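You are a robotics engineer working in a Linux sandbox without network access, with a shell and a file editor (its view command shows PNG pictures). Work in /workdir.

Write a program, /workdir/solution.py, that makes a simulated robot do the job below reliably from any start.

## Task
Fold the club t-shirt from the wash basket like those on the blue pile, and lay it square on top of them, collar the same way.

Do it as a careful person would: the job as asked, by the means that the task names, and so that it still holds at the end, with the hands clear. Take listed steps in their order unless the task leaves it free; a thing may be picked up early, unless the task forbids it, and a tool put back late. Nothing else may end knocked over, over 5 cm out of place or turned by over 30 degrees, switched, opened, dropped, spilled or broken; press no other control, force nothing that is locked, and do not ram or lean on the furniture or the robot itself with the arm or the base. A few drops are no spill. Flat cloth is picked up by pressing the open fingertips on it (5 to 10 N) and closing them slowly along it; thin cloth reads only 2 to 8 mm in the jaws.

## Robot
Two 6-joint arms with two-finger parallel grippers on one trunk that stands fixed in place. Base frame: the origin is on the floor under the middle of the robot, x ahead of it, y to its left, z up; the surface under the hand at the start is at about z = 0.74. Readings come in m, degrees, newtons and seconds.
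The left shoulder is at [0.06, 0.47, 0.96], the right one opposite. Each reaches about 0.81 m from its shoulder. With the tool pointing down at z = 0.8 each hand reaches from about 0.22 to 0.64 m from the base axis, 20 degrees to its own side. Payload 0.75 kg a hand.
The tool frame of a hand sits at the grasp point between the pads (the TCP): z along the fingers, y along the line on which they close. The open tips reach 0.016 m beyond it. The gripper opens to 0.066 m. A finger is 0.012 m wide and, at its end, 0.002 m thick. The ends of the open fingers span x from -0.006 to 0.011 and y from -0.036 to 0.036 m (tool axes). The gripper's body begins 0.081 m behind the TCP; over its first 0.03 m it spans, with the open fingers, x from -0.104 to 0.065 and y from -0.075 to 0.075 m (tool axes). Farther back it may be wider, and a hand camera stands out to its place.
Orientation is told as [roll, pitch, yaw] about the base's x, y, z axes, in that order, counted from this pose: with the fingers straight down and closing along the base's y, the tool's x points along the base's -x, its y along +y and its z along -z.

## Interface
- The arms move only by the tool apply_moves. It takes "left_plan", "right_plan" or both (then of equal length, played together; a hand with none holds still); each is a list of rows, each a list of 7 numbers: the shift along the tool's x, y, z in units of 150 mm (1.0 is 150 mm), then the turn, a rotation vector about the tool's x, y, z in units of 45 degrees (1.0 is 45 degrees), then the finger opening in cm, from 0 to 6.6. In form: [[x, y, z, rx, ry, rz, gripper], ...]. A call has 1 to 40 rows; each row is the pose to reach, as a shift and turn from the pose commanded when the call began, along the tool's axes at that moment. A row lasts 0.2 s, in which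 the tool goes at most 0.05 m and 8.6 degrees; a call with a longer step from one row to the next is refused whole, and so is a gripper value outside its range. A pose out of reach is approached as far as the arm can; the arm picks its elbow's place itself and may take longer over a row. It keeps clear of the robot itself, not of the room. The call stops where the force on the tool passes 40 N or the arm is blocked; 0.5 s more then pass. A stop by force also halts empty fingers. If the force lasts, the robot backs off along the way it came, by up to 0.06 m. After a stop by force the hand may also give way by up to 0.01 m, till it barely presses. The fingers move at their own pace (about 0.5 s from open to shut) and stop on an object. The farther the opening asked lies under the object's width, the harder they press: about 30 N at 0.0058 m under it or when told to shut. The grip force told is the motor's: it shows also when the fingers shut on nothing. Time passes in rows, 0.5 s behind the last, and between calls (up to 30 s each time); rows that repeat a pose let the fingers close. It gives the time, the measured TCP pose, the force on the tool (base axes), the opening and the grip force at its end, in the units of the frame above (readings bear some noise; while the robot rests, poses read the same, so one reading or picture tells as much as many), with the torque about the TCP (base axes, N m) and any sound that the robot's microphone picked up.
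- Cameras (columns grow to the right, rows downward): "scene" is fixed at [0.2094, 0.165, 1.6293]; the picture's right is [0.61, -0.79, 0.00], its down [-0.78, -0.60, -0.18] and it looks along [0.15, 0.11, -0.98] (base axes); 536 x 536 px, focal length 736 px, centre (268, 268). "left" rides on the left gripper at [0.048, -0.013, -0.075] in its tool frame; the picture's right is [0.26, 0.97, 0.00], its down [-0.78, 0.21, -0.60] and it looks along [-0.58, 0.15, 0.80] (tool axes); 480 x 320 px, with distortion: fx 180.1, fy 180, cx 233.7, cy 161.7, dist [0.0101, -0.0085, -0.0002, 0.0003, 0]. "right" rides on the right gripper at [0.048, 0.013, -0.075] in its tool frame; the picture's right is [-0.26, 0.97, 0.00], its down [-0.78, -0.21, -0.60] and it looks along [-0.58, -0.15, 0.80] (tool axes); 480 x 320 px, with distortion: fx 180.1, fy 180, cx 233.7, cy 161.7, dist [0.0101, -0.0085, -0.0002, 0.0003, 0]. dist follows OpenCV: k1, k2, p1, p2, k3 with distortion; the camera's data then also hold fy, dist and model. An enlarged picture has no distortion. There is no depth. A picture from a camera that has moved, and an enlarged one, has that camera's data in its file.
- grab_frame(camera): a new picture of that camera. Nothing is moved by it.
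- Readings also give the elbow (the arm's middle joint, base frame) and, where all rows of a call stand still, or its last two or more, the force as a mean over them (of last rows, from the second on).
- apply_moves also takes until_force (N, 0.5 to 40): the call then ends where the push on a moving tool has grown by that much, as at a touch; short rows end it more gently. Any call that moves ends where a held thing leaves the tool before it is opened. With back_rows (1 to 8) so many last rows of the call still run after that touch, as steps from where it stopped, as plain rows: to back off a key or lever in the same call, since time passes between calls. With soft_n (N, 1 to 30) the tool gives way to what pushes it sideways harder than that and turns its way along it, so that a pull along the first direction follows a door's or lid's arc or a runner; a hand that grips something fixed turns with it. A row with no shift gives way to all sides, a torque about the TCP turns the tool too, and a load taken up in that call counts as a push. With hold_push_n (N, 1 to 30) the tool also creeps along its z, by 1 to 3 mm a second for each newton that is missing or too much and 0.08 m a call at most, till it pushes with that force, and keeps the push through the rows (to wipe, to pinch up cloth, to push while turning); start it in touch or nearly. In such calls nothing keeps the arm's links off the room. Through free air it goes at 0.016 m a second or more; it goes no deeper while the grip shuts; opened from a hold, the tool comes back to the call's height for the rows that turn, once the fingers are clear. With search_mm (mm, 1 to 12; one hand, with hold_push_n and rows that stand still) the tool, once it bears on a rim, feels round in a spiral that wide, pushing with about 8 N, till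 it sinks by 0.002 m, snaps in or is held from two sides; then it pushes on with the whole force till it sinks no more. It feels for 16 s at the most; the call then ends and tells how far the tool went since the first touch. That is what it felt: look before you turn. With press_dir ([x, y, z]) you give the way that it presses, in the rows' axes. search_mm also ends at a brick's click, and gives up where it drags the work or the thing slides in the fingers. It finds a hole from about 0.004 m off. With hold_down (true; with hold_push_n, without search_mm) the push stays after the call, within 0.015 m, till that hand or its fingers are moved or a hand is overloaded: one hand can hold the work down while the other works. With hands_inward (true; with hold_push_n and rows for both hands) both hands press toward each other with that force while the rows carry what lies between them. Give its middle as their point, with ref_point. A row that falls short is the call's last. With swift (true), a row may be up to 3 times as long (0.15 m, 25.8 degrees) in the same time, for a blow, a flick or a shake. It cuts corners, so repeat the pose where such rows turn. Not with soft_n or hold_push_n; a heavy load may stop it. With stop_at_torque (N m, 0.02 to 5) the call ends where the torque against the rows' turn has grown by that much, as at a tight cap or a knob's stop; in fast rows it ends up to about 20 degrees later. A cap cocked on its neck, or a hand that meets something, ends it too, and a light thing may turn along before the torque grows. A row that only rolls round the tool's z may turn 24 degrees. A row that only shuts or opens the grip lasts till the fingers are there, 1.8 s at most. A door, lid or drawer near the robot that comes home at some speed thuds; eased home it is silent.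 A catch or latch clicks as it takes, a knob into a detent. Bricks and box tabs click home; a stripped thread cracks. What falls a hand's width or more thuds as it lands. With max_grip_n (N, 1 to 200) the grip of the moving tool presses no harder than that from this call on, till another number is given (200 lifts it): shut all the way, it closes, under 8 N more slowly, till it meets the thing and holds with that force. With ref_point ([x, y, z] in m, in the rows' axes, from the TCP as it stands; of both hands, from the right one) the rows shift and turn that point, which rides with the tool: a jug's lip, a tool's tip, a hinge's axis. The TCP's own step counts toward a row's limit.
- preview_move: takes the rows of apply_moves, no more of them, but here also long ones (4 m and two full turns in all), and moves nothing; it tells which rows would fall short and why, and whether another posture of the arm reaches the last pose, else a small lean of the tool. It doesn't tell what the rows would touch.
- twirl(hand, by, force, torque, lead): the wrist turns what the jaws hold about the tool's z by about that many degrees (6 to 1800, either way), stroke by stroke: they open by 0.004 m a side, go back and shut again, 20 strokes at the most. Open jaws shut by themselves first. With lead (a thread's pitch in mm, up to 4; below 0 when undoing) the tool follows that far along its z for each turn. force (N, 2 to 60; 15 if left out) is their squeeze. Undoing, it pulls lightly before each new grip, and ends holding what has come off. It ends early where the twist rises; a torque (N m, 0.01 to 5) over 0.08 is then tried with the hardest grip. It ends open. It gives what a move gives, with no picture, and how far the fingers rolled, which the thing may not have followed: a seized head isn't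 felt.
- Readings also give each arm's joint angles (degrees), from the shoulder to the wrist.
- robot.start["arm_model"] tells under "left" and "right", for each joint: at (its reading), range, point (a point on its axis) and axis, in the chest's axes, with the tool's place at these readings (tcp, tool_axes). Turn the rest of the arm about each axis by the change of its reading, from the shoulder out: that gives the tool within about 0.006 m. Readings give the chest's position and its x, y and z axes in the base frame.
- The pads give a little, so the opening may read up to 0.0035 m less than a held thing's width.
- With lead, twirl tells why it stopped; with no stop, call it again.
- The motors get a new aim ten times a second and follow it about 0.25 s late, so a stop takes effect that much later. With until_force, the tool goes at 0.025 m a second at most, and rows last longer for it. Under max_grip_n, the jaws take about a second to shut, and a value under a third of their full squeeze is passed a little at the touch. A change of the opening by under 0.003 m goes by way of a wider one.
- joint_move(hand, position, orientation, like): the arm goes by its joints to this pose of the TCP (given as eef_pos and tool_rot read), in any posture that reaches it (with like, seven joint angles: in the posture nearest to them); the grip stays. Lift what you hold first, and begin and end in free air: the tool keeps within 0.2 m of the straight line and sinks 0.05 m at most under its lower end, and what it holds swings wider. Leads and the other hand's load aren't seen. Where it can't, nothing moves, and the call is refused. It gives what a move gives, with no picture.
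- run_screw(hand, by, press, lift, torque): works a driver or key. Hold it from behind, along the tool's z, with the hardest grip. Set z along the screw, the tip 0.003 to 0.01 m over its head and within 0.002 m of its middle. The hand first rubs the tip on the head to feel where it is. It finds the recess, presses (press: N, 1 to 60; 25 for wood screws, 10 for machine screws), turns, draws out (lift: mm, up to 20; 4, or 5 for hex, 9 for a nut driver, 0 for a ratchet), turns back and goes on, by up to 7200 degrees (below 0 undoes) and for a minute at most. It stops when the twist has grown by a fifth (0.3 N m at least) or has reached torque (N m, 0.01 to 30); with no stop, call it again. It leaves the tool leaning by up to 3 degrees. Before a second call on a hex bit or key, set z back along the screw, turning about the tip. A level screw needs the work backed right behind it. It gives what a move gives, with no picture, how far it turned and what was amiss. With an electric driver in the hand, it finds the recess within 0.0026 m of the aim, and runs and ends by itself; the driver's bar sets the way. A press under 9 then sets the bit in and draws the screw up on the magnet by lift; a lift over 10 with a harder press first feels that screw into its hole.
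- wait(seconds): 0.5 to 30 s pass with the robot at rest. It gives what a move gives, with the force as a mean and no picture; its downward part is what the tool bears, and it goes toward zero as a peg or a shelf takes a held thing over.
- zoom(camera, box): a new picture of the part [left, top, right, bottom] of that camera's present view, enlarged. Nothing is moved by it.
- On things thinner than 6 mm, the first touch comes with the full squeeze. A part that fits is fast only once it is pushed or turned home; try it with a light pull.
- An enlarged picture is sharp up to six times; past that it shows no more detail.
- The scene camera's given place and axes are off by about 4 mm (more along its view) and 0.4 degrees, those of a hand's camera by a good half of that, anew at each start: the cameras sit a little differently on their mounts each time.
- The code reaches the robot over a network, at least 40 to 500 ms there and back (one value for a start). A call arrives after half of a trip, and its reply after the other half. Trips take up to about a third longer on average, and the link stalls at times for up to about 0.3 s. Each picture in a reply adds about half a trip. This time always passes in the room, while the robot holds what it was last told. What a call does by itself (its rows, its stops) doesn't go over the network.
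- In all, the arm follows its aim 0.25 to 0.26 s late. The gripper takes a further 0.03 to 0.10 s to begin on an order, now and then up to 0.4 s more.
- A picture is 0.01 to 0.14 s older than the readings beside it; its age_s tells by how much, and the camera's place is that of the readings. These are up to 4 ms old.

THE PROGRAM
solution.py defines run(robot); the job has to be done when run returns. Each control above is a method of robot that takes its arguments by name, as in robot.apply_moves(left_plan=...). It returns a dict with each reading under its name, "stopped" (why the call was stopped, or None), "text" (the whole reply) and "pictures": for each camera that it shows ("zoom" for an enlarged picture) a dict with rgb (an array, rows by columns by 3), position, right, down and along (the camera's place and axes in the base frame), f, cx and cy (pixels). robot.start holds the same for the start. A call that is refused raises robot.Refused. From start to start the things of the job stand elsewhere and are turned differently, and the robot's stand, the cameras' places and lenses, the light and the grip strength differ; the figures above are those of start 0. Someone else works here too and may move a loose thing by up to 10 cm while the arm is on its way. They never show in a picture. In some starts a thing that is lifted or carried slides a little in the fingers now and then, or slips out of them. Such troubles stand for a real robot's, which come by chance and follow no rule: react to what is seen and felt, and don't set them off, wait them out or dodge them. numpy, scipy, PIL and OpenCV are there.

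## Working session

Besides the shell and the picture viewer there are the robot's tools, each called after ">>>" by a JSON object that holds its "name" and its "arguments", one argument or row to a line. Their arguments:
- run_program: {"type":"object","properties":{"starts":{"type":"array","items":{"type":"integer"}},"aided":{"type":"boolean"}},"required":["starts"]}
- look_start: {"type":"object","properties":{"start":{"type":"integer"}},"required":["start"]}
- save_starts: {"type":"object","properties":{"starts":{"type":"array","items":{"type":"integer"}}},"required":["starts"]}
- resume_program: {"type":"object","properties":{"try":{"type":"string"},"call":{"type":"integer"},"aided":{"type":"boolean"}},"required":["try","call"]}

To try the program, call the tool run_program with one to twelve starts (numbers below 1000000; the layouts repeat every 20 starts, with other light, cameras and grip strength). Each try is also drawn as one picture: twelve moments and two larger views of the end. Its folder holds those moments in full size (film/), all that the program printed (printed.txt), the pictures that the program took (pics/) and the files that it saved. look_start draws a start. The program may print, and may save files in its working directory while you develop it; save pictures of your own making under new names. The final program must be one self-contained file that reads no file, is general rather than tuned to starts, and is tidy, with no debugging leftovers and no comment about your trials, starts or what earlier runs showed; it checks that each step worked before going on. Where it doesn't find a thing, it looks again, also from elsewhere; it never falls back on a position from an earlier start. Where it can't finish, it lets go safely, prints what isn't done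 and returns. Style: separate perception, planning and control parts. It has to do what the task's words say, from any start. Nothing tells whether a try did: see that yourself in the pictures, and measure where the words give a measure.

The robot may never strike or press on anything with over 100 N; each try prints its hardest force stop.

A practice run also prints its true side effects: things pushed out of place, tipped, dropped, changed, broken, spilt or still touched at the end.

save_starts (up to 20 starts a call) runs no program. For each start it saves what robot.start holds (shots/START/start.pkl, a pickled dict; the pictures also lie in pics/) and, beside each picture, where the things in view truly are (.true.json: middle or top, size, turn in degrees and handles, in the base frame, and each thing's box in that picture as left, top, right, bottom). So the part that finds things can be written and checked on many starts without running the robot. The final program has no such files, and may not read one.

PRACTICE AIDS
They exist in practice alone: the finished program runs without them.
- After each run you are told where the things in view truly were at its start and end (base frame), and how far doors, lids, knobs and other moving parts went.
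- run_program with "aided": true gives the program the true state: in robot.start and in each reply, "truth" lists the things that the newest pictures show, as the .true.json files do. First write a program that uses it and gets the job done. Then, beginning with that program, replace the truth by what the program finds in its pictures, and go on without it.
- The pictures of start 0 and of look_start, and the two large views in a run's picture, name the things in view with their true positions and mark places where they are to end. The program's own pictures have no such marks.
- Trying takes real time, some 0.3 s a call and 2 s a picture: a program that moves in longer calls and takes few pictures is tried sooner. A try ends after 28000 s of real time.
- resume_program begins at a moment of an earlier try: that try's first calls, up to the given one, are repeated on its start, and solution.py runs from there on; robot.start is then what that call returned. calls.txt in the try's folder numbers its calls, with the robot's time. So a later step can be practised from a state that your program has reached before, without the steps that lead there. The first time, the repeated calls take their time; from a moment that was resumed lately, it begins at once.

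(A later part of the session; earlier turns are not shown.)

```bash
cd /workdir && cat src/c_planning.py
```

```text
# =============================================================================
# Planning
# =============================================================================

OPEN, SHUT = 6.6, 0.0


class OutOfReach(Setback):
    pass


class Pose(NamedTuple):
    """Place, axes and finger opening (cm) of a hand; as a goal, None keeps a value."""
    p: np.ndarray = None
    axes: np.ndarray = None
    opening: float = None


class Grip(NamedTuple):
    """Where and how to pinch: the fingers close square to `yaw`, give or take `slack`.

    They press with `force` on cloth that lies `height` over the table, and should gather `bulk`.
    """
    xy: np.ndarray
    yaw: float
    opening: float = 3.6
    slack: int = 40
    tilt: float = 0.0
    force: float = 6.0
    height: float = 0.0
    bulk: float = 0.001


class Move(NamedTuple):
    """A way to open the shirt further or to fold it: its kind, and the grips from left to right."""
    name: str
    grips: tuple
    way: int = -1


class Kinematics:
    """What one arm can reach."""

    UPPER_ARM, FOREARM, HAND, ELBOW_OFFSET = 0.3059, 0.300, 0.1997, 11.25
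    RANGE = np.array([[-175, 175], [-104, 70], [20, 178], [-120, 120], [8, 126], [-175, 175]])
    BODY = np.array([[x, y, z] for z in (-0.08, -0.12)
                     for x, y in ((0, 0.075), (0, -0.075), (-0.104, 0), (0.08, 0.03), (0.08, -0.03))])

    def __init__(self, hand):
        self.shoulder = np.array([0.06, 0.47 if hand == 'left' else -0.47, 0.96])
        self.wall = np.inf

    def azimuth(self, p):
        return bearing(p[:2] - self.shoulder[:2])

    def radius(self, p):
        return length(p[:2] - self.shoulder[:2])

    def sag(self, p):
        """How far the hand stays under its aim while the arm rises or draws in."""
        return 0.062 * self.radius(p) - 0.008

    def pose(self, q, opening=None):
        waist = turn(UP, q[0])
        upper = waist @ turn([0, 1, 0], q[1] + self.ELBOW_OFFSET)
        fore = waist @ turn([0, 1, 0], q[1] + q[2])
        axes = fore @ turn(UP, q[3]) @ turn([0, 1, 0], q[4]) @ turn(UP, q[5])
        links = self.UPPER_ARM * upper + self.FOREARM * fore + self.HAND * axes
        return Pose(self.shoulder + links @ UP, axes, opening)

    def joints(self, p, axes):
        wrist = p - self.HAND * axes[:, 2] - self.shoulder
        span, a, b = length(wrist), self.UPPER_ARM, self.FOREARM
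        if not 0.1 < span < a + b - 0.002:
            return None
        pitch = bearing([wrist[2], length(wrist[:2])])
        upper = pitch - np.degrees(np.arccos((a * a + span ** 2 - b * b) / (2 * a * span)))
        fore = pitch + np.degrees(np.arccos((b * b + span ** 2 - a * a) / (2 * b * span)))
        m = (turn(UP, bearing(wrist)) @ turn([0, 1, 0], fore)).T @ axes
        upper -= self.ELBOW_OFFSET
        return np.array([bearing(wrist), upper, fore - upper, bearing(m[:2, 2]),
                         bearing([m[2, 2], length(m[:2, 2])]), bearing([-m[2, 0], m[2, 1]])])

    def allows(self, p, axes, spare=3):
        q = self.joints(p, axes)
        return q is not None and np.all(q > self.RANGE[:, 0] + spare * np.array([1, 1, 2, 3, 2, 1])) \
            and np.all(q < self.RANGE[:, 1] - spare * np.array([1, 1, 1, 3, 1, 1]))

    def clear(self, p, axes):
        """Whether the gripper's body keeps off the robot's stand and the wall."""
        x, _, z = (p + self.BODY @ axes.T).T
        return not np.any((x < 0.19) & (z < TABLE_Z + 0.12)) and max(x.max(), p[0]) < self.wall

    def lean(self, p, axes):
        """These axes, leant no more than it takes to reach the point."""
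        if self.allows(p, axes):
            return axes
        azimuth = self.azimuth(p)
        tilts = [t for t in range(-40, 150, 3) if self.allows(p, pointing(azimuth, t))]
        if tilts:
            pivot = np.cross(axes[:, 2], pointing(azimuth, np.median(tilts))[:, 2])
            for degrees in range(130):
                if self.allows(p, turn(pivot, degrees) @ axes):
                    return turn(pivot, degrees) @ axes
        raise OutOfReach(f'{p.round(2)} is out of reach')

    def _first_usable(self, p, angles):
        for axes in (pointing(*option) for option in angles):
            if self.allows(p, axes, 6) and self.allows(p + 0.05 * UP, axes, 5) and self.clear(p, axes):
                return axes
        raise OutOfReach(f'{p.round(2)} is out of reach')

    def level(self, p, yaw, slack=0, tilt=0.0):
        """Axes whose closing line is level, as near to the yaw and tilt as the reach allows."""
        options = [(yaw + d, t) for d in range(-slack, slack + 1, 5) for t in range(-42, 43, 2)]
        return self._first_usable(p, sorted(options, key=lambda o: 2 * (o[0] - yaw) ** 2 + (o[1] - tilt) ** 2))

    def upright(self, p, yaw):
        """Axes of that yaw whose fingers lean as little as the reach allows."""
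        options = [(yaw, tilt, roll) for tilt in range(-42, 43, 2) for roll in range(-16, 17, 4)]
        return self._first_usable(p, sorted(options, key=lambda o: o[1] ** 2 + 2 * o[2] ** 2))

    def outward(self, xy, yaw):
        """Of the two yaws with the same closing line, the one that faces away from the shoulder."""
        return self.azimuth(xy) + wrap(yaw - self.azimuth(xy), 180)

    def grip_axes(self, grip):
        return self.level(at(grip.xy, 0.016), grip.yaw, grip.slack, grip.tilt)

    def line(self, start, goal, count):
        """So many poses along the straight line to the goal."""
        p, axes, opening = (old if new is None else new for old, new in zip(start, goal))
        swing = Rotation.from_matrix(start.axes.T @ self.lean(p, axes)).as_rotvec()
        poses = []
        for share in np.arange(1, count + 1) / count:
            point = start.p + share * (p - start.p)
            turned = start.axes @ cv2.Rodrigues(share * swing)[0]
            poses.append(Pose(point, self.lean(point, turned), opening))
        return poses

    def sweep(self, start, goal, step, degrees):
        """Poses along an even motion of the joints to the goal."""
        first, last = self.joints(start.p, self.lean(*start[:2])), self.joints(*goal[:2])
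        opening = start.opening if goal.opening is None else goal.opening
        for count in range(1, 80):
            poses = [self.pose(q, opening) for q in np.linspace(first, last, count + 1)[1:]]
            if coarseness([start] + poses, step, degrees) <= 1:
                return poses
        raise OutOfReach('no smooth way leads there')

    def flight(self, start, goal, draw_in_first, reach_out_last):
        """Poses for a swift way to the goal that is drawn in wherever it would get low or near a wall."""
        def drawn_in(pose):
            q = self.joints(pose.p, self.lean(*pose[:2]))
            return self.pose((q[0], -5, 85, 0, 95, q[5]), goal.opening)

        goal = goal._replace(axes=self.lean(goal.p, goal.axes))
        poses = [start]
        for stop in [drawn_in(start)] * int(draw_in_first) + [drawn_in(goal)] * int(reach_out_last) + [goal]:
            leg = self.sweep(poses[-1], stop, 0.10, 18)
            floor = min(poses[-1].p[2], stop.p[2], TABLE_Z + 0.16) - 0.015
            if any(pose.p[2] < floor or not self.clear(*pose[:2]) for pose in leg[:-1]):
                via = drawn_in(leg[len(leg) // 2])
                leg = self.sweep(poses[-1], via, 0.10, 18) + self.sweep(via, stop, 0.10, 18)
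            poses += leg
        return poses[1:]


def coarseness(poses, step, degrees):
    return max(max(length(b.p - a.p) / step, angle_between(a.axes, b.axes) / degrees)
               for a, b in zip(poses, poses[1:]))


def tip_drop(axes, opening):
    """How far the lowest point of the fingertips lies under the grasp point."""
    tips = [[x, y * opening / 200, 0.016] for x in (-0.006, 0.006) for y in (-1, 1)]
    return -np.min(tips @ axes[2])


REST = {'left': Pose(at((0.25, 0.60), 0.33), pointing(30), 3.6),
        'right': Pose(at((0.30, -0.45), 0.36), pointing(0), OPEN)}
BETWEEN_HANDS = (0.4, -0.03)

# Joints that hold the right camera over the table between the hands, by the x that it sees best.
OVERVIEWS = {0.3: (81, -19, 32, 0, 106, 148), 0.47: (76, -19, 32, 0, 106, 142), 0.63: (71, -19, 32, 0, 104, 136)}


def lookouts(kinematics, xy):
    """Joints that hold the right camera high, seeing the table between open fingers; the best for a point first."""
    across = [(np.clip(kinematics.azimuth(np.array([0.5, y])) + 13, -35, 55), -14, 32, 0, 97, 163)
              for y in (xy[1], -0.75, -0.45, -0.1)]
    overviews = [OVERVIEWS[x] for x in sorted(OVERVIEWS, key=lambda x: abs(x - xy[0]))]
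    return overviews + across[:0:-1] if xy[1] > -0.33 else across[:3] + overviews


def both(left_xy, toward, span, left_height, right_height=None, roll=0.0):
    """Poses of two hands that hold cloth between them, `toward` leading from left to right."""
    right_height = left_height if right_height is None else right_height
    right_xy = left_xy + np.sqrt(span ** 2 - (right_height - left_height) ** 2) * heading(toward)
    return (Pose(at(left_xy, left_height), pointing(toward, 15, roll)),
            Pose(at(right_xy, right_height), pointing(toward + 180, 15, -roll)))


def shifted(path, shifts):
    """A path for both hands, with each hand's poses shifted."""
    return [[pose._replace(p=pose.p + shift) for pose, shift in zip(pair, shifts)] for pair in path]


def flaws(folded, pile):
    """What is amiss with a folded shirt, each as a share of what can be let pass."""
    if folded.emblem is None:
        return {'emblem not on top': np.inf}
    stage = (STRIP, PACKET, STACK).index(folded.thickness)
    along, aside = folded.emblem.xy - EMBLEM
    long = (SHIRT_LENGTH, pile.long + 0.024, pile.long)[stage]
    errors_and_limits = {'wrong length': (folded.long - long, (0.035, 0.024, 0.028)),
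                         'wrong width': (folded.wide - pile.wide - 0.002, (0.017, 0.017, 0.026)),
                         'collar off the middle': (aside, (0.014, 0.016, 0.02)),
                         'collar off the end': (along, (0.02, 0.02, 0.028)),
                         'askew': (folded.emblem.yaw, (9, 9, 11)),
                         'wrinkled': (folded.wrinkled, (2e-4, 2e-4, 5e-4)),
                         'sticking out': (folded.bulge, (0.013, 0.02, 0.015)),
                         'not square': (folded.dent, (0.02, 0.02, 0.02))}
    return {name: abs(error) / limits[stage] for name, (error, limits) in errors_and_limits.items()}


class Planner:
    """Chooses grips and paths from what has been seen; it moves nothing."""

    DRAG_BEARING, LAY_BEARING, STRIP_BEARING = 100, -77, -103
    SHORTEST_STRIP, LONGEST_PUSH, HANDOVER_Y = 0.31, 0.29, -0.17
    THICK_END = np.array([-0.058, 0.0])
    BASKET_WALL = (-BASKET_SIZE[0] / 2 + 0.002, 0.0)

    def __init__(self, left, right, table):
        self.left, self.right, self.table = left, right, table
        left.wall = right.wall = table.near + 0.59
        self.work_y = min(table.left - 0.03, 0.12)
        self.parking = Place(np.array([table.near + 0.465, -0.65]), 0.0)
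        self.meeting = Place(np.array([0.358, -0.05]), 0.0)

    def pinchable(self, kinematics, grip):
        """The grip, drawn in a little if it is too near the table's edge; None if it can't be made."""
        xy = np.array([max(grip.xy[0], self.table.near + 0.018), min(grip.xy[1], self.table.left - 0.018)])
        try:
            kinematics.grip_axes(grip._replace(xy=xy))
        except OutOfReach:
            return None
        return grip._replace(xy=xy) if length(xy - grip.xy) < 0.035 else None

    def basket_route(self, basket, goal):
        """The hand that takes the basket's near wall next, and the places it slides it through."""
        handover = Place(np.array([0.46, 0.0]), 0.0)
        is_left, goes_left = (p.to_table(self.BASKET_WALL)[1] > 0.055 for p in (basket, goal))
        if is_left or goes_left and length(basket.xy - handover.xy) < 0.08:
            return 'left', [goal if goes_left else handover]
        end = handover if goes_left else goal
        lane = [Place(np.array([self.parking.xy[0] - nearer, y]), 0.0) for nearer, y in ((0.09, -0.1), (0.0, -0.265))
                if (basket.xy[1] - y) * (end.xy[1] - y) < -nearer / 3]
        return 'right', sorted(lane, key=lambda place: abs(place.xy[1] - basket.xy[1])) + [end]

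    def grip_pair(self, left_xy, right_xy, opening=3.6, slack=70):
        if left_xy is None or right_xy is None:
            return None
        toward = bearing(right_xy - left_xy)
        grips = (self.pinchable(self.left, Grip(left_xy, toward, 4.1, slack, force=7.0, bulk=0.0026)),
                 self.pinchable(self.right, Grip(right_xy, toward + 180, opening, slack)))
        return grips if -170 < toward < -10 and all(grips) else None

    def spreading_moves(self, lie, drawn_out, smoothings):
        """The moves that can be made on the shirt as it lies, the most promising first.

        The more often it was laid out anew to smooth it, the less smooth it has to be for the fold.
        """
        cloth = lie.cloth
        flatness = lie.score + 5 * cloth.area
        sides = [] if lie.score + 8 * cloth.area < 0.98 or cloth.area < 0.06 else \
            sorted((1, -1), key=lambda side: -(lie.sleeve(side) + lie.flank(side) - lie.folded(side)))
        moves = [Move('fold', self.fold_grips(lie))] if flatness > 1.655 - 0.04 * smoothings else []
        moves += [Move('side', self.grip_pair(lie.hem_corner(side), lie.free_shoulder(side)),
                       side if lie.face_up else -side) for side in sides]
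        moves += [Move('ends', self.grip_pair(lie.hem_corner(side), lie.cuff_across(side))) for side in sides]
        if drawn_out:
            first = cloth.tip(heading(self.DRAG_BEARING))
            last = cloth.edge.points[length(cloth.edge.points - first).argmax()]
            if length(last - first) > 0.39:
                moves.append(Move('ends', self.grip_pair(cloth.behind(first), cloth.behind(last))))
        trailing = 35 if drawn_out is False else self.DRAG_BEARING + 180
        points = [lie.hem_corner(side) for side in sides]
        points += [cloth.behind(tip) for tip in cloth.corners(heading(trailing))]
        for xy in (xy for xy in points if xy is not None):
            grip = Grip(xy, self.right.outward(xy, bearing(cloth.inward(xy))), 3.6, slack=60)
            moves.append(Move('drag', (self.pinchable(self.right, grip),)))
        return [move for move in moves if move.grips and all(move.grips)]

    def drag_path(self, hanging, pile):
        """From where that much cloth hangs free, down a slope that draws it out on the table."""
        end = np.array([self.table.near + 0.12, min(self.table.left - 0.06, 0.11)])
        starts = np.array([(0.64, -0.39),
                           (self.table.near + 0.2, max(pile.place.xy[1] + 0.21, -0.6))])
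        start = starts[length(starts - end).argmax()]
        end = start + min(length(end - start), hanging / 0.62) * unit(end - start)
        top, bottom = at(start, hanging + 0.08), at(end, 0.03)
        return [Pose(top, self.right.lean(top, pointing(self.right.azimuth(top)))), Pose(top - 0.06 * UP),
                Pose(bottom, self.right.lean(bottom, pointing(bearing(end - start))))]

    def lay_path(self, move, span):
        """Lift the cloth until it hangs free, then lay it out away from the robot or toward it."""
        y, sideways = self.work_y - 0.03, 0.0
        if move.name == 'side':
            span, hanging, last = np.clip(0.371, span + 0.012, span + 0.03), np.array([0.31, 0.38]), -93
        else:
            span, hanging, last = span + 0.012, np.array([0.31, 0.31]), -75
            y, sideways = min(y, 0.06), 0.05
        if move.way > 0:
            (start, first), (end, last) = (0.22, -90), (0.56, -73)
        else:
            farthest = min(self.table.near + 0.54, 0.73)
            start, first = 0.61, bearing([farthest - 0.61, -span])
            end = max(self.table.near + 0.035, 0.24)
        return [both(np.array([0.41, y]), -80, span, 0.25),
                both(np.array([start + 0.06 * move.way, y + sideways]), first, span, *hanging + 0.07),
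                both(np.array([start, y + sideways]), first, span, *hanging + 0.025),
                both(np.array([end, y]), last, span, 0.03)]

    def fold_grips(self, lie):
        """The ends of the near fold line, if the shirt lies front up and flat enough to fold."""
        flat = lie.face_up and lie.spill < 0.05 and lie.folded(-1) < 0.3 and lie.sleeve(-1) > 0.4 \
            and min(lie.collar(), lie.shoulder(-1), lie.flank(-1), lie.hem(-1)) > 0.5
        if not flat:
            return None
        return self.grip_pair(lie.bottom(-1).to_table([HEM_X + 0.018, -0.085]),
                              lie.top.to_table([-0.035, -0.087]), 4.0, slack=15)

    def thirds_path(self, span):
        """Lay the far third down going out, then the middle over it and the near third coming back."""
        end = Place(np.array([0.35, 0.04]), self.STRIP_BEARING)
        stops = [((0.018, -0.025), 0.38, 0.395, 0), ((0.018, -0.015), 0.297, 0.340, 0),
                 ((0.008, 0.265), 0.189, 0.203, 0), ((0.005, 0.185), 0.151, 0.166, 5),
                 ((0.003, 0.10), 0.092, 0.105, 10), ((0.0, 0.0), 0.032, 0.035, 10)]
        return [both(np.array([0.38, 0.02]), self.LAY_BEARING, span, 0.2)] + \
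            [both(end.to_table(xy), end.yaw, span, *rest) for xy, *rest in stops]

    def half_fold(self, strip, pile):
        """Grips and path that raise the middle of the strip and draw it over the hem half, which doubles under it.

        The lift is low, since the sides come open where they hang.
        """
        line, half = strip.neck.shifted(-0.017 - pile.long), strip.wide / 2 - 0.019
        stops = [(0, 0.07, 1), (-0.015, 0.115, 1), (-0.065, 0.11, 0.8),
                 (-0.115, 0.085, 0.5), (-0.15, 0.055, 0.3), (-0.165, 0.04, 0.3)]

        def pose(kinematics, y, tilt, x, height, rising):
            xy = line.to_table([x, y])
            return Pose(at(xy, height + rising * kinematics.sag(xy)), pointing(line.yaw + 90, tilt))

        grips = [Grip(line.to_table([0, y]), line.yaw + 90, 5.0, 60, tilt, bulk=0.003)
                 for y, tilt in ((-half, 25), (half, -20))]
        return grips, [(pose(self.left, -half, 35, *stop), pose(self.right, half, -20, *stop)) for stop in stops]

    def staging_route(self, packet, pile, place, slack):
        """The places through which the folded shirt is slid in line with the pile's collar; none if it is there.

        Over a long way it is steered like a barrow, so that its limp end need not slide sideways.
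        """
        start, goal = packet.place, place.shifted((pile.long + packet.long) / 2 + 0.036)
        ahead, aside = np.abs(goal.to_own(start.xy))
        grips = map(self.pinchable, (self.left, self.right), self.stack_grips(packet))
        if max(ahead / 0.03, aside / 0.028, abs(start.yaw - goal.yaw) / 8) < slack and all(grips):
            return []
        if start.yaw > -50:
            return [start, goal]
        wheel, radius = 0.05, 0.06
        hub, end = start.to_table([wheel, radius]), goal.shifted(wheel)
        track = [Place(hub, yaw).shifted(0, -radius) for yaw in np.linspace(start.yaw, 35, 5)]
        course = bearing(end.xy - track[-1].xy)
        track += [Place(end.xy, course).shifted(-0.12), Place(end.xy, course).shifted(-0.02), end]
        return [place.shifted(-wheel) for place in track]

    def meeting_place(self, packet):
        """Where the pile lies in line with the waiting shirt."""
        yaw = np.clip(packet.place.yaw, -5, 5)
        y = packet.place.xy[1] - 0.28 * heading(yaw)[1]
        return Place(np.array([self.meeting.xy[0], np.clip(y, -0.07, 0.0)]), yaw)

    def push_route(self, start, goal):
        """The hand that pushes the pile next on its way to the goal, and the places it pushes it through.

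        The pile only goes sideways, so it is steered by its yaw.
        """
        ahead, aside = start.xy - goal.xy
        hand, travel = 'right', -aside / np.ceil(abs(aside) / self.LONGEST_PUSH)
        if aside > 0 and start.xy[1] > self.HANDOVER_Y + 0.04:
            hand, travel = 'left', max(goal.xy[1], self.HANDOVER_Y) - start.xy[1]
        course = np.clip(np.degrees(1.3 * ahead / travel), -14, 14)
        count = int(abs(travel) / 0.055) + 2
        route = [start]
        for yaw in [course] * (count - 1) + [goal.yaw]:
            last = route[-1]
            yaw = last.yaw + np.clip(yaw - last.yaw, -9, 9)
            route.append(Place(Place(last.xy, (last.yaw + yaw) / 2).to_table([0, travel / count]), yaw))
        return hand, route

    @staticmethod
    def push_path(kinematics, route, wide, veer):
        """Poses of an open hand on the table at the side of the pile, from well before it to just clear of it.

        On the way home the tips lead, so that the tapering fingers square the pile and spare the top shirt.
        """
        way = np.sign(route[-1].xy[1] - route[0].xy[1])
        contact, poses = -wide / 2 - 0.005 if way > 0 else wide / 2 + 0.014, []
        for place in [route[0].shifted(0, -0.042 * way), *route, route[-1].shifted(0, -0.025 * way)]:
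            p, yaw = at(place.to_table([0, contact]), 0.025), place.yaw + 90 * way - veer
            axes = kinematics.upright(p, yaw) if way > 0 else kinematics.level(p, yaw, tilt=14)
            poses.append(Pose(at(p, tip_drop(axes, OPEN)), axes, OPEN))
        return poses

    def shove_path(self, places):
        """Poses of the open right hand that take the folded shirt through the places, by its thick end."""
        places, options = [place.shifted(*self.THICK_END) for place in places], []
        for askew in (*range(-40, 41, 10), *range(140, 221, 10)):
            try:
                axes = [self.right.level(at(p.xy, 0.02), p.yaw + askew) for p in places]
            except OutOfReach:
                continue
            rolls = [self.right.joints(at(p.xy, 0.02), a)[5] for p, a in zip(places, axes)]
            if np.abs(np.diff(rolls)).max() < 150:
                options.append((sum(1 + a[2, 2] for a in axes) + 0.003 * abs(wrap(askew, 180)), axes))
        if not options:
            raise OutOfReach('the folded shirt is out of reach')
        axes = min(options, key=lambda option: option[0])[1]
        return [Pose(at(p.xy, tip_drop(a, OPEN)), a, OPEN) for p, a in zip(places, axes)]

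    @staticmethod
    def stack_grips(packet):
        """The two corners of the fold edge."""
        x, y = 0.024 - packet.long / 2, packet.wide / 2 - 0.022
        return [Grip(packet.place.to_table([x, side * y]), packet.place.yaw - 70 * side, 4.0, 30, 28,
                     force=7.0, bulk=0.002) for side in (1, -1)]

    def stack_path(self, packet, pile, axes):
        """Draw the folded shirt by those corners over the pile's collar and down on its other end."""
        grips = self.stack_grips(packet)
        start = pile.place.to_own((grips[0].xy + grips[1].xy) / 2)
        half = length(grips[0].xy - grips[1].xy) / 2 + 0.003
        end = 0.017 - pile.long / 2
        stops = [(start[0] - 0.012, 0.5 * start[1], 0.10, 1), (0.09, 0, 0.125, 1), (0.02, 0, 0.125, 1),
                 (end + 0.045, 0, 0.11, 0.6), (end, 0, 0.085, 0.3), (end, 0, 0.072, 0.25)]
        swing = turn(UP, pile.place.yaw - packet.place.yaw)

        def pose(kinematics, side, held, x, y, height, rising):
            xy = pile.place.to_table([x, y + side * half])
            return Pose(at(xy, height + rising * kinematics.sag(xy)), swing @ held)

        return [(pose(self.left, 1, axes[0], *stop), pose(self.right, -1, axes[1], *stop)) for stop in stops]

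    @staticmethod
    def stripping_poses(hand):
        """A way for that hand to trail cloth over the table, and the spot at which the other hand pins it."""
        side = 1 if hand == 'left' else -1
        trail = [Pose(at((0.36, side * y - 0.08), height), pointing(-70 * side, 25), OPEN)
                 for y, height in ((0.15, 0.45), (0.0, 0.3), (-0.03, 0.14), (0.09, 0.03))]
        return trail, Pose(at((0.36, -0.02 * side - 0.08), 0.02), pointing(70 * side, 25), OPEN)

    def retrieving_grip(self, loose, pile):
        """Where to pinch the shirt that lies on the pile, or with the part `loose` beside it."""
        cells = [] if loose is None else loose.cells[~pile.holds(loose.cells, 0.055)][::25]
        for xy in sorted(cells, key=lambda xy: length(xy - loose.centre)):
            grip = Grip(xy, self.right.azimuth(xy), 4.5)
            if self.right.radius(xy) < 0.7 and self.pinchable(self.right, grip):
                return grip
        return Grip(pile.place.xy, self.right.azimuth(pile.place.xy), 4.5, height=PILE + 0.012)

    def retrieving_path(self):
        """Lift the shirt free of the pile and heap it up out of the pile's way."""
        return [Pose(p, self.right.lean(p, pointing(self.right.azimuth(p))))
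                for p in (at((0.5, -0.12), 0.5), at((0.65, -0.16), 0.5), at((0.65, -0.16), 0.3), at((0.62, -0.18), 0.05))]
```

```bash
cd /workdir && sed -n 1,400p src/b_perception.py
```

```text
# =============================================================================
# Perception
# =============================================================================

CLOTH_BLUE = 0.125
TABLE_SIZE = (0.604, 1.2)
BASKET_SIZE = np.array([0.23, 0.25])
BASKET_HEIGHT = 0.06

# How high the top of the cloth lies: spread, folded in thirds, folded in half, the pile, and the shirt on it.
FLAT, STRIP, PACKET, PILE, STACK = 0.006, 0.012, 0.02, 0.038, 0.068

# Outlines of the two fingers in the right hand's camera, as slopes of rays, by opening in cm.
FINGER_OUTLINES = {
    3.4: np.array([
        [(-2, 0.06), (-0.69, 0.06), (-0.23, -0.19), (-0.18, -0.11), (-0.35, 1), (-2, 1)],
        [(2, -0.34), (0.76, -0.29), (0.12, -0.29), (0.13, -0.20), (0.60, 1), (2, 1)]]),
    6.6: np.array([
        [(-2, 0.42), (-0.88, 0.18), (-0.33, -0.14), (-0.28, -0.08), (-0.46, 1), (-2, 1)],
        [(2, -0.28), (0.92, -0.30), (0.31, -0.31), (0.32, -0.20), (0.98, 1), (2, 1)]]),
}


class Table(NamedTuple):
    """Where the table's edges are."""
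    near: float
    left: float

    @property
    def far(self):
        return self.near + TABLE_SIZE[0]

    @property
    def right(self):
        return self.left - TABLE_SIZE[1]


# For each edge: the axis it bounds, and which way along that axis the table lies.
TABLE_SIDES = {'near': (0, 1), 'left': (1, -1), 'far': (0, -1)}


class Patch:
    """A rectangle of the table plane in square cells; arrays over it are indexed [x, y]."""

    def __init__(self, low, high, cell):
        self.low, self.cell = np.array(low, float), cell
        ticks = [np.arange(a, b, cell) for a, b in zip(low, high)]
        self.xy = np.stack(np.meshgrid(*ticks, indexing='ij'), -1)

    @classmethod
    def around(cls, xy, radius, cell):
        return cls(xy - radius, xy + radius + cell / 2, cell)

    def sample(self, image, xy, beyond=0.0):
        index = np.moveaxis((np.atleast_2d(xy) - self.low) / self.cell, -1, 0)
        return ndimage.map_coordinates(np.asarray(image, np.float32), index, order=1, cval=beyond)

    def disc(self, radius):
        size = 2 * round(radius / self.cell) + 1
        return cv2.getStructuringElement(cv2.MORPH_ELLIPSE, (size, size))

    def morph(self, mask, operation, radius):
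        return cv2.morphologyEx(mask.astype(np.uint8), operation, self.disc(radius)) > 0

    def blur(self, image, sigma):
        return cv2.GaussianBlur(np.asarray(image, np.float32), (0, 0), sigma / self.cell)


def blueness(colour):
    return (colour[..., 2] - colour[..., 0]) / (colour[..., 2] + colour[..., 0] + 0.2)


def redness(colour):
    return (colour[..., 0] - colour[..., 1]) / (colour[..., 0] + colour[..., 1] + 0.2)


def finger_outlines(hand, opening):
    (narrow, inner), (wide, outer) = FINGER_OUTLINES.items()
    return (inner + (outer - inner) * (opening - narrow) / (wide - narrow)) * [1 if hand == 'right' else -1, 1]


class View:
    """A picture and its camera. Colours are scaled so that the bare table is white."""

    def __init__(self, picture, hand=None, opening=None):
        self.position = np.array(picture['position'], float)
        self.axes = np.column_stack([picture[k] for k in ('right', 'down', 'along')])
        self.focal = np.array([picture['f'], picture.get('fy', picture['f'])])
        self.centre = np.array([picture['cx'], picture['cy']]) - 0.5
        self.radial = np.array(picture.get('dist', (0, 0))[:2])
        rgb = np.asarray(picture['rgb'], np.float32)
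        self.fingers = [] if hand is None else np.int32(self.centre + self.focal * finger_outlines(hand, opening))
        self.free = np.full(rgb.shape[:2], 255, np.uint8)
        for finger in self.fingers:
            cv2.fillPoly(self.free, [finger], 0)
        self.free = cv2.erode(self.free, np.ones((round(0.11 * self.focal[0]),) * 2, np.uint8))
        plain = rgb[(self.free > 0) & (rgb[..., 2] < 1.15 * rgb[..., 0] + 5)]
        if len(plain) < 200:
            raise Setback('a camera is covered')
        self.colour = rgb / plain[plain[:, 2] >= np.percentile(plain[:, 2], 80)].mean(0)
        self.correction = np.zeros(6)

    def correct(self, change):
        """Turn the camera by a rotation vector (the first three numbers) and shift it."""
        self.mount = self.position  #DBG
        self.correction = change
        self.axes, self.position = cv2.Rodrigues(change[:3])[0] @ self.axes, self.position + change[3:]

    @property
    def cloth_at_tips(self):
        """Whether cloth shows right beside a fingertip."""
        blue, reach = blueness(self.colour) > CLOTH_BLUE, round(0.09 * self.focal[0])
        tips = (finger[2] for finger in self.fingers)
        return any(blue[v - reach:v + reach, u - reach:u + reach].mean() > 0.06 for u, v in tips)

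    def pixels(self, xy, height=0.0):
        points = np.concatenate([xy, np.full(xy.shape[:-1] + (1,), TABLE_Z + height)], -1)
        rays = (points - self.position) @ self.axes
        slopes = rays[..., :2] / np.maximum(rays[..., 2:], 1e-3)
        square = np.minimum(np.sum(slopes ** 2, -1, keepdims=True), 3.5)
        slopes = slopes * (1 + square * (self.radial[0] + square * self.radial[1]))
        return np.clip(self.centre + self.focal * slopes, -9999, 9999).astype(np.float32)

    def top(self, patch, height=0.0):
        """The patch as seen from above at that height: its colours, and where it is in sight."""
        pixels = self.pixels(patch.xy, height)
        colour = cv2.remap(self.colour, pixels, None, cv2.INTER_LINEAR,
                           borderMode=cv2.BORDER_REPLICATE)
        return colour, cv2.remap(self.free, pixels, None, cv2.INTER_LINEAR) == 255

    def box_around(self, xy):
        """A box of the picture's own shape that holds these table points with room to spare."""
        pixels, frame = self.pixels(xy), np.array(self.free.shape[::-1])
        size = frame * min(1, np.max((np.ptp(pixels, axis=0) + 24) / frame))
        low = np.clip((pixels.min(0) + pixels.max(0) - size) / 2, 0, frame - size)
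        return [int(value) for value in (*low, *(low + size))]


def edge_points(view, side, low, high):
    """Points along the table's edge on that side, sought between `low` and `high`."""
    axis, inward = TABLE_SIDES[side]
    corners = np.array([[0.1, -1.3], [0.95, 0.6]])
    corners[:, axis] = low, high
    patch = Patch(*corners, 0.004)
    colour, seen = view.top(patch)
    seen &= blueness(colour) <= 1.5 * CLOTH_BLUE
    light = patch.blur(colour[..., 0], 0.004)
    step = inward * (np.roll(light, -2, axis) - np.roll(light, 2, axis))
    step *= patch.morph(seen, cv2.MORPH_ERODE, 0.016) & (np.roll(light, -4 * inward, axis) > 0.55)
    step, xy = np.moveaxis(step, axis, 0)[4:-4], np.moveaxis(patch.xy, axis, 0)[4:-4]
    rows, columns = np.indices(step.shape)
    lines = []
    for slope in np.arange(-0.16, 0.161, 0.008):
        sheared = rows + np.round(slope * (columns - columns.mean())).astype(int)
        votes = np.clip(step[sheared % len(step), columns], 0, 0.25).sum(1)
        lines.append((votes.max(), sheared[votes.argmax()]))
    line = max(lines, key=lambda entry: entry[0])[1]
    band = np.clip(line + np.arange(-3, 4)[:, None], 0, len(step) - 1), columns[:7]
    strength = step[band].max(0)
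    weight = np.maximum(step[band] - 0.5 * strength, 0)[..., None] + 1e-9
    points = ((weight * xy[band]).sum(0) / weight.sum(0))[strength > 0.12]
    points = points[patch.sample(seen, points - 0.024 * inward * np.eye(2)[axis]) > 0.99]
    return points if len(points) >= 18 else points[:0]


def find_table(view):
    """The near and left edges of the table in the fixed camera's view."""
    near, left = edge_points(view, 'near', 0.05, 0.45), edge_points(view, 'left', -0.2, 0.7)
    if not len(near) or not len(left):
        raise Setback("the table's edges are not in sight")
    return Table(near=np.median(near[:, 0]), left=np.median(left[:, 1]))


def register(view, table, basket, usual=None):
    """Correct a hand camera's axes and place so that the table's edges run true.

    `usual` is the turn, in the camera's own axes, that a like view called for; with it one edge will do.
    """
    edges = {}
    for side in TABLE_SIDES:
        points = edge_points(view, side, getattr(table, side) - 0.15, getattr(table, side) + 0.15)
        if side == 'far':
            points = points[length(points - basket.xy) > 0.25]
        if len(points) > 30:
            edges[side] = np.array([at(xy, 0) for xy in points]) - view.position
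    expected = np.zeros(6) if usual is None else np.append(view.axes @ usual, np.zeros(3))
    trust = np.repeat([0.05 if usual is None else 0.35, 1.5], 3)

    def errors(change, side):
        rays, position = edges[side] @ cv2.Rodrigues(change[:3])[0].T, view.position + change[3:]
        axis = TABLE_SIDES[side][0]
        return position[axis] + rays[:, axis] * (TABLE_Z - position[2]) / rays[:, 2] - getattr(table, side)

    def misfit(change):
        nearness = {side: 0.8 / length(rays) ** 2 for side, rays in edges.items()}
        return np.concatenate([trust * (change - expected)]
                              + [nearness[side] * errors(change, side) for side in edges])

    change = least_squares(misfit, expected, loss='soft_l1', f_scale=0.01).x
    edges = {side: rays for side, rays in edges.items() if np.median(np.abs(errors(change, side))) < 0.02}
    change = least_squares(misfit, change, loss='soft_l1', f_scale=0.01).x
    if len(edges) < (2 if usual is None else 1) or length(change[:3]) > 0.2 or length(change[3:]) > 0.05:
        raise Setback("the table's edges are not in sight")
    log('register', np.degrees(change[:3]).round(1), 'own', np.degrees(change[:3] @ view.axes).round(1), {s: (len(edges[s]), round(float(np.median(errors(change, s))), 3), round(float(np.std(errors(change, s))), 3)) for s in edges}, change[3:])  #DBG
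    view.correct(change)


def basket_rim():
    """Points along the middle of the basket's rim, in the basket's own axes."""
    radius = 0.028
    core = BASKET_SIZE / 2 - radius
    outer = np.array([heading(a) for a in range(0, 360, 4)])
    outer /= np.abs(outer / (core + radius)).max(1, keepdims=True)
    inner = np.clip(outer, -core, core)
    return inner + radius * unit(outer - inner)


def find_basket(view, near_xy, within=0.13):
    """The basket's place from its bright rim. Its own x points away from the robot."""
    patch = Patch.around(np.asarray(near_xy), within + 0.171, 0.003)
    colour, seen = view.top(patch, BASKET_HEIGHT)
    light = patch.blur(colour[..., 1] + colour[..., 2], 0.002) / 2
    ridge = cv2.morphologyEx(light, cv2.MORPH_TOPHAT, patch.disc(0.012))
    ridge = np.minimum(ridge / 0.1, 1) * seen * (light > 0.55) * (blueness(colour) < CLOTH_BLUE)
    ridge, rim, fits = patch.blur(ridge, 0.002), basket_rim(), []
    for yaw in range(-46, 47, 2):
        stamp = np.zeros((115, 115), np.float32)
        cells = np.round(Place(np.zeros(2), yaw).to_table(rim) / patch.cell).astype(int) + 57
        stamp[tuple(cells.T)] = 1 / len(rim)
        scores = cv2.matchTemplate(ridge, stamp, cv2.TM_CCORR)
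        i, j = np.unravel_index(scores.argmax(), scores.shape)
        fits.append((scores[i, j], Place(patch.xy[i + 57, j + 57], yaw)))
    score, place = max(fits, key=lambda fit: fit[0])
    log('basket', round(float(score), 2), place)  #DBG
    return place if score > 0.25 else None


class Outline(NamedTuple):
    """Points along the edge of a shape, with the directions that point out of it."""
    points: np.ndarray
    normals: np.ndarray

    @classmethod
    def of_polygon(cls, corners, spacing=0.008):
        """The corners go round anticlockwise."""
        ring = np.vstack([corners, corners[:1]])
        run = np.concatenate([[0], np.cumsum(length(np.diff(ring, axis=0)))])
        marks = np.linspace(0, run[-1], round(run[-1] / spacing), endpoint=False)
        points = np.column_stack([np.interp(marks, run, column) for column in ring.T])
        along = unit(np.roll(points, -1, 0) - np.roll(points, 1, 0))
        return cls(points, along[:, ::-1] * [1, -1])

    def part(self, keep):
        return Outline(self.points[keep], self.normals[keep])

    def placed(self, place):
        return Outline(place.to_table(self.points), self.normals @ place.axes)

    def mirrored(self, line, where=True):
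        flip = np.reshape(where, (-1, 1))
        return Outline(np.where(flip, line.mirror(self.points), self.points),
                       np.where(flip, Place(np.zeros(2), line.yaw).mirror(self.normals), self.normals))


# The cut of the shirt. Its own origin is the neck, and x runs from the hem to the collar.
HALF_SHIRT = np.array([
    (0.0, 0.0), (0.003, 0.03), (0.013, 0.051), (-0.002, 0.066), (-0.029, 0.135), (-0.058, 0.19),
    (-0.097, 0.244), (-0.182, 0.196), (-0.171, 0.158), (-0.37, 0.154), (-0.422, 0.159)])
SHIRT_CORNERS = np.vstack([HALF_SHIRT, HALF_SHIRT[:0:-1] * [1, -1]])
SHIRT = Outline.of_polygon(SHIRT_CORNERS)
HEM_X, HEM_Y = HALF_SHIRT[-1]
CUFF = HALF_SHIRT[6]
COLLAR_X = HALF_SHIRT[:, 0].max()
SHIRT_LENGTH = COLLAR_X - HEM_X
EMBLEM, EMBLEM_AREA = np.array([-0.098, 0.0]), 0.0022


def folded_outline(long, wide):
    """The outline of a shirt folded to that size, collar showing."""
    top, wide = HALF_SHIRT[:7], min(wide, 0.3)
    shoulder = (np.interp(wide / 2, top[:, 1], top[:, 0]), wide / 2)
    half = np.vstack([top[top[:, 1] < wide / 2], shoulder, (COLLAR_X - long, wide / 2)])
    return Outline.of_polygon(np.vstack([half, half[:0:-1] * [1, -1]]))


class Cover:
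    """Where cloth, bare table and the red of the emblem show on a patch.

    For a thing of some thickness the cloth is its footprint.
    """

    def __init__(self, view, patch, thickness):
        self.patch, self.thickness = patch, thickness
        self.cloth = np.ones(patch.xy.shape[:2], bool)
        self.bare = ~self.cloth
        for height in (0.004, thickness):
            colour, self.seen = view.top(patch, height)
            self.dye = np.clip(blueness(colour) / (2 * CLOTH_BLUE), 0, 1)
            self.red = patch.morph(self.seen & (redness(colour) > 0.25), cv2.MORPH_OPEN, 0.003)
            dyed = patch.morph(self.seen & (self.dye > 0.5), cv2.MORPH_OPEN, 0.003) | self.red
            printed = patch.morph(self.red, cv2.MORPH_DILATE, 0.04)
            dyed |= printed & patch.morph(dyed, cv2.MORPH_CLOSE, 0.03)
            dyed = ndimage.binary_fill_holes(dyed)
            self.dark = patch.morph(~dyed & (colour[..., 0] < 0.3), cv2.MORPH_OPEN, 0.006)
            self.cloth &= dyed
            self.bare |= self.seen & ~dyed
        self.shade = colour[..., 2]

    def furrows(self):
        """Where plain cloth shows the narrow shadow of a wrinkle."""
        plain = self.patch.morph(self.cloth & (self.dye > 0.95), cv2.MORPH_ERODE, 0.006)
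        light = self.patch.blur(self.shade, 0.002)
        around = cv2.morphologyEx(light * plain, cv2.MORPH_CLOSE, self.patch.disc(0.012))
        return plain & (light < 0.86 * around)


class Edge:
    """The seen edge of a piece of cloth, onto which outlines can be fitted."""

    def __init__(self, points, normals):
        self.points, self.normals = points, normals
        self._tree = cKDTree(np.hstack([points, 0.02 * normals]))

    def gaps(self, outline):
        """How far each point of the outline is from a like-facing bit of edge, and from which."""
        return self._tree.query(np.hstack([outline.points, 0.02 * outline.normals]))

    def agreement(self, outline, tolerance=0.01):
        return np.exp(-0.5 * (self.gaps(outline)[0] / tolerance) ** 2)

    def snap(self, outline, place, reaches=(0.025, 0.02, 0.015, 0.012, 0.012, 0.012)):
        """The place near the given one at which the outline lies best on the edge."""
        for reach in reaches:
            placed = outline.placed(place)
            gaps, nearest = self.gaps(placed)
            weight = 1 / (1 + (gaps / reach) ** 2) ** 2
            points, normals = placed.points, self.normals[nearest]
            pivot = weight @ points / weight.sum()
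            swing = np.sum((points - pivot) * normals[:, ::-1] * [1, -1], 1)
            design = np.column_stack([normals, swing / 0.1])
            errors = np.sum((self.points[nearest] - points) * normals, 1)
            step = np.linalg.solve(design.T * weight @ design + 0.2 * np.eye(3),
                                   design.T * weight @ errors)
            motion = Place(pivot + step[:2], np.degrees(step[2] / 0.1))
            place = Place(motion.to_table(place.xy - pivot), wrap(place.yaw + motion.yaw))
        return place

    def candidates(self, outline, count=30):
        """Places at which much of the outline runs along the edge."""
        ballot, found = Patch.around(self.points.mean(0), 0.5, 0.01), []
        size = len(ballot.xy)
        for yaw in range(-180, 180, 5):
            turned = outline.placed(Place(np.zeros(2), yaw))
            own, seen = np.nonzero(turned.normals @ self.normals.T > 0.95)
            origins = self.points[seen] - turned.points[own]
            cells = np.round((origins - ballot.low) / ballot.cell).astype(int)
            cells = cells[((cells >= 0) & (cells < size)).all(1)]
            votes = np.bincount(cells @ [size, 1], minlength=size * size).reshape(size, size)
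            votes = ballot.blur(votes, 0.011)
            for _ in range(2):
                i, j = np.unravel_index(votes.argmax(), votes.shape)
                found.append((votes[i, j], Place(ballot.xy[i, j], yaw)))
                votes[max(i - 4, 0):i + 5, max(j - 4, 0):j + 5] = 0
        found.sort(key=lambda entry: -entry[0])
        return [self.snap(outline, place) for _, place in found[:count]]


class Cloth:
    """One piece of cloth as it lies on the table."""

    def __init__(self, cover, mask):
        self.cover, patch = cover, cover.patch
        self.cells = patch.xy[mask]
        self.centre = self.cells.mean(0)
        self.area = len(self.cells) * patch.cell ** 2
        print_cells = patch.xy[cover.red & mask]
        self.emblem_area = len(print_cells) * patch.cell ** 2
        self.emblem = print_cells.mean(0) if self.emblem_area > 1e-4 else None
        rings = cv2.findContours(mask.astype(np.uint8), cv2.RETR_EXTERNAL, cv2.CHAIN_APPROX_NONE)[0]
        ring = patch.low + patch.cell * max(rings, key=len)[:, 0, ::-1]
        edge = Outline.of_polygon(ndimage.gaussian_filter1d(ring, 1.2, axis=0, mode='wrap'), 0.004)
        edge = Outline(edge.points + edge.normals * patch.cell / 2, edge.normals)
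        in_sight = patch.sample(cover.bare | mask, edge.points + 0.006 * edge.normals) > 0.5
        self.hidden_edge = 0.004 * np.sum(~in_sight)
        self.edge = Edge(*(edge.part(in_sight) if in_sight.sum() > 20 else edge))
        self._distances = patch.cell * cv2.distanceTransform(np.uint8(~mask), cv2.DIST_L2, 5)

    def distance(self, xy):
        return self.cover.patch.sample(self._distances, xy, beyond=1.0)

    def creases(self):
        """Long straight stretches of the edge that run along the table; the cloth is on their left."""
        hull = cv2.convexHull(self.edge.points.astype(np.float32))
        corners = cv2.approxPolyDP(hull, 0.018, True)[:, 0]
        for start, end in zip(corners, np.roll(corners, -1, 0)):
            if abs(end[1] - start[1]) > 0.22:
                stretch = np.linspace([0, 0], [length(end - start), 0], 40)
                line = self.edge.snap(Outline(stretch, np.tile([0, -1], (40, 1))),
                                      Place(start, bearing(end - start)))
                if 0.004 * np.sum(np.abs(line.to_own(self.edge.points)[:, 1]) < 0.012) > 0.27:
```

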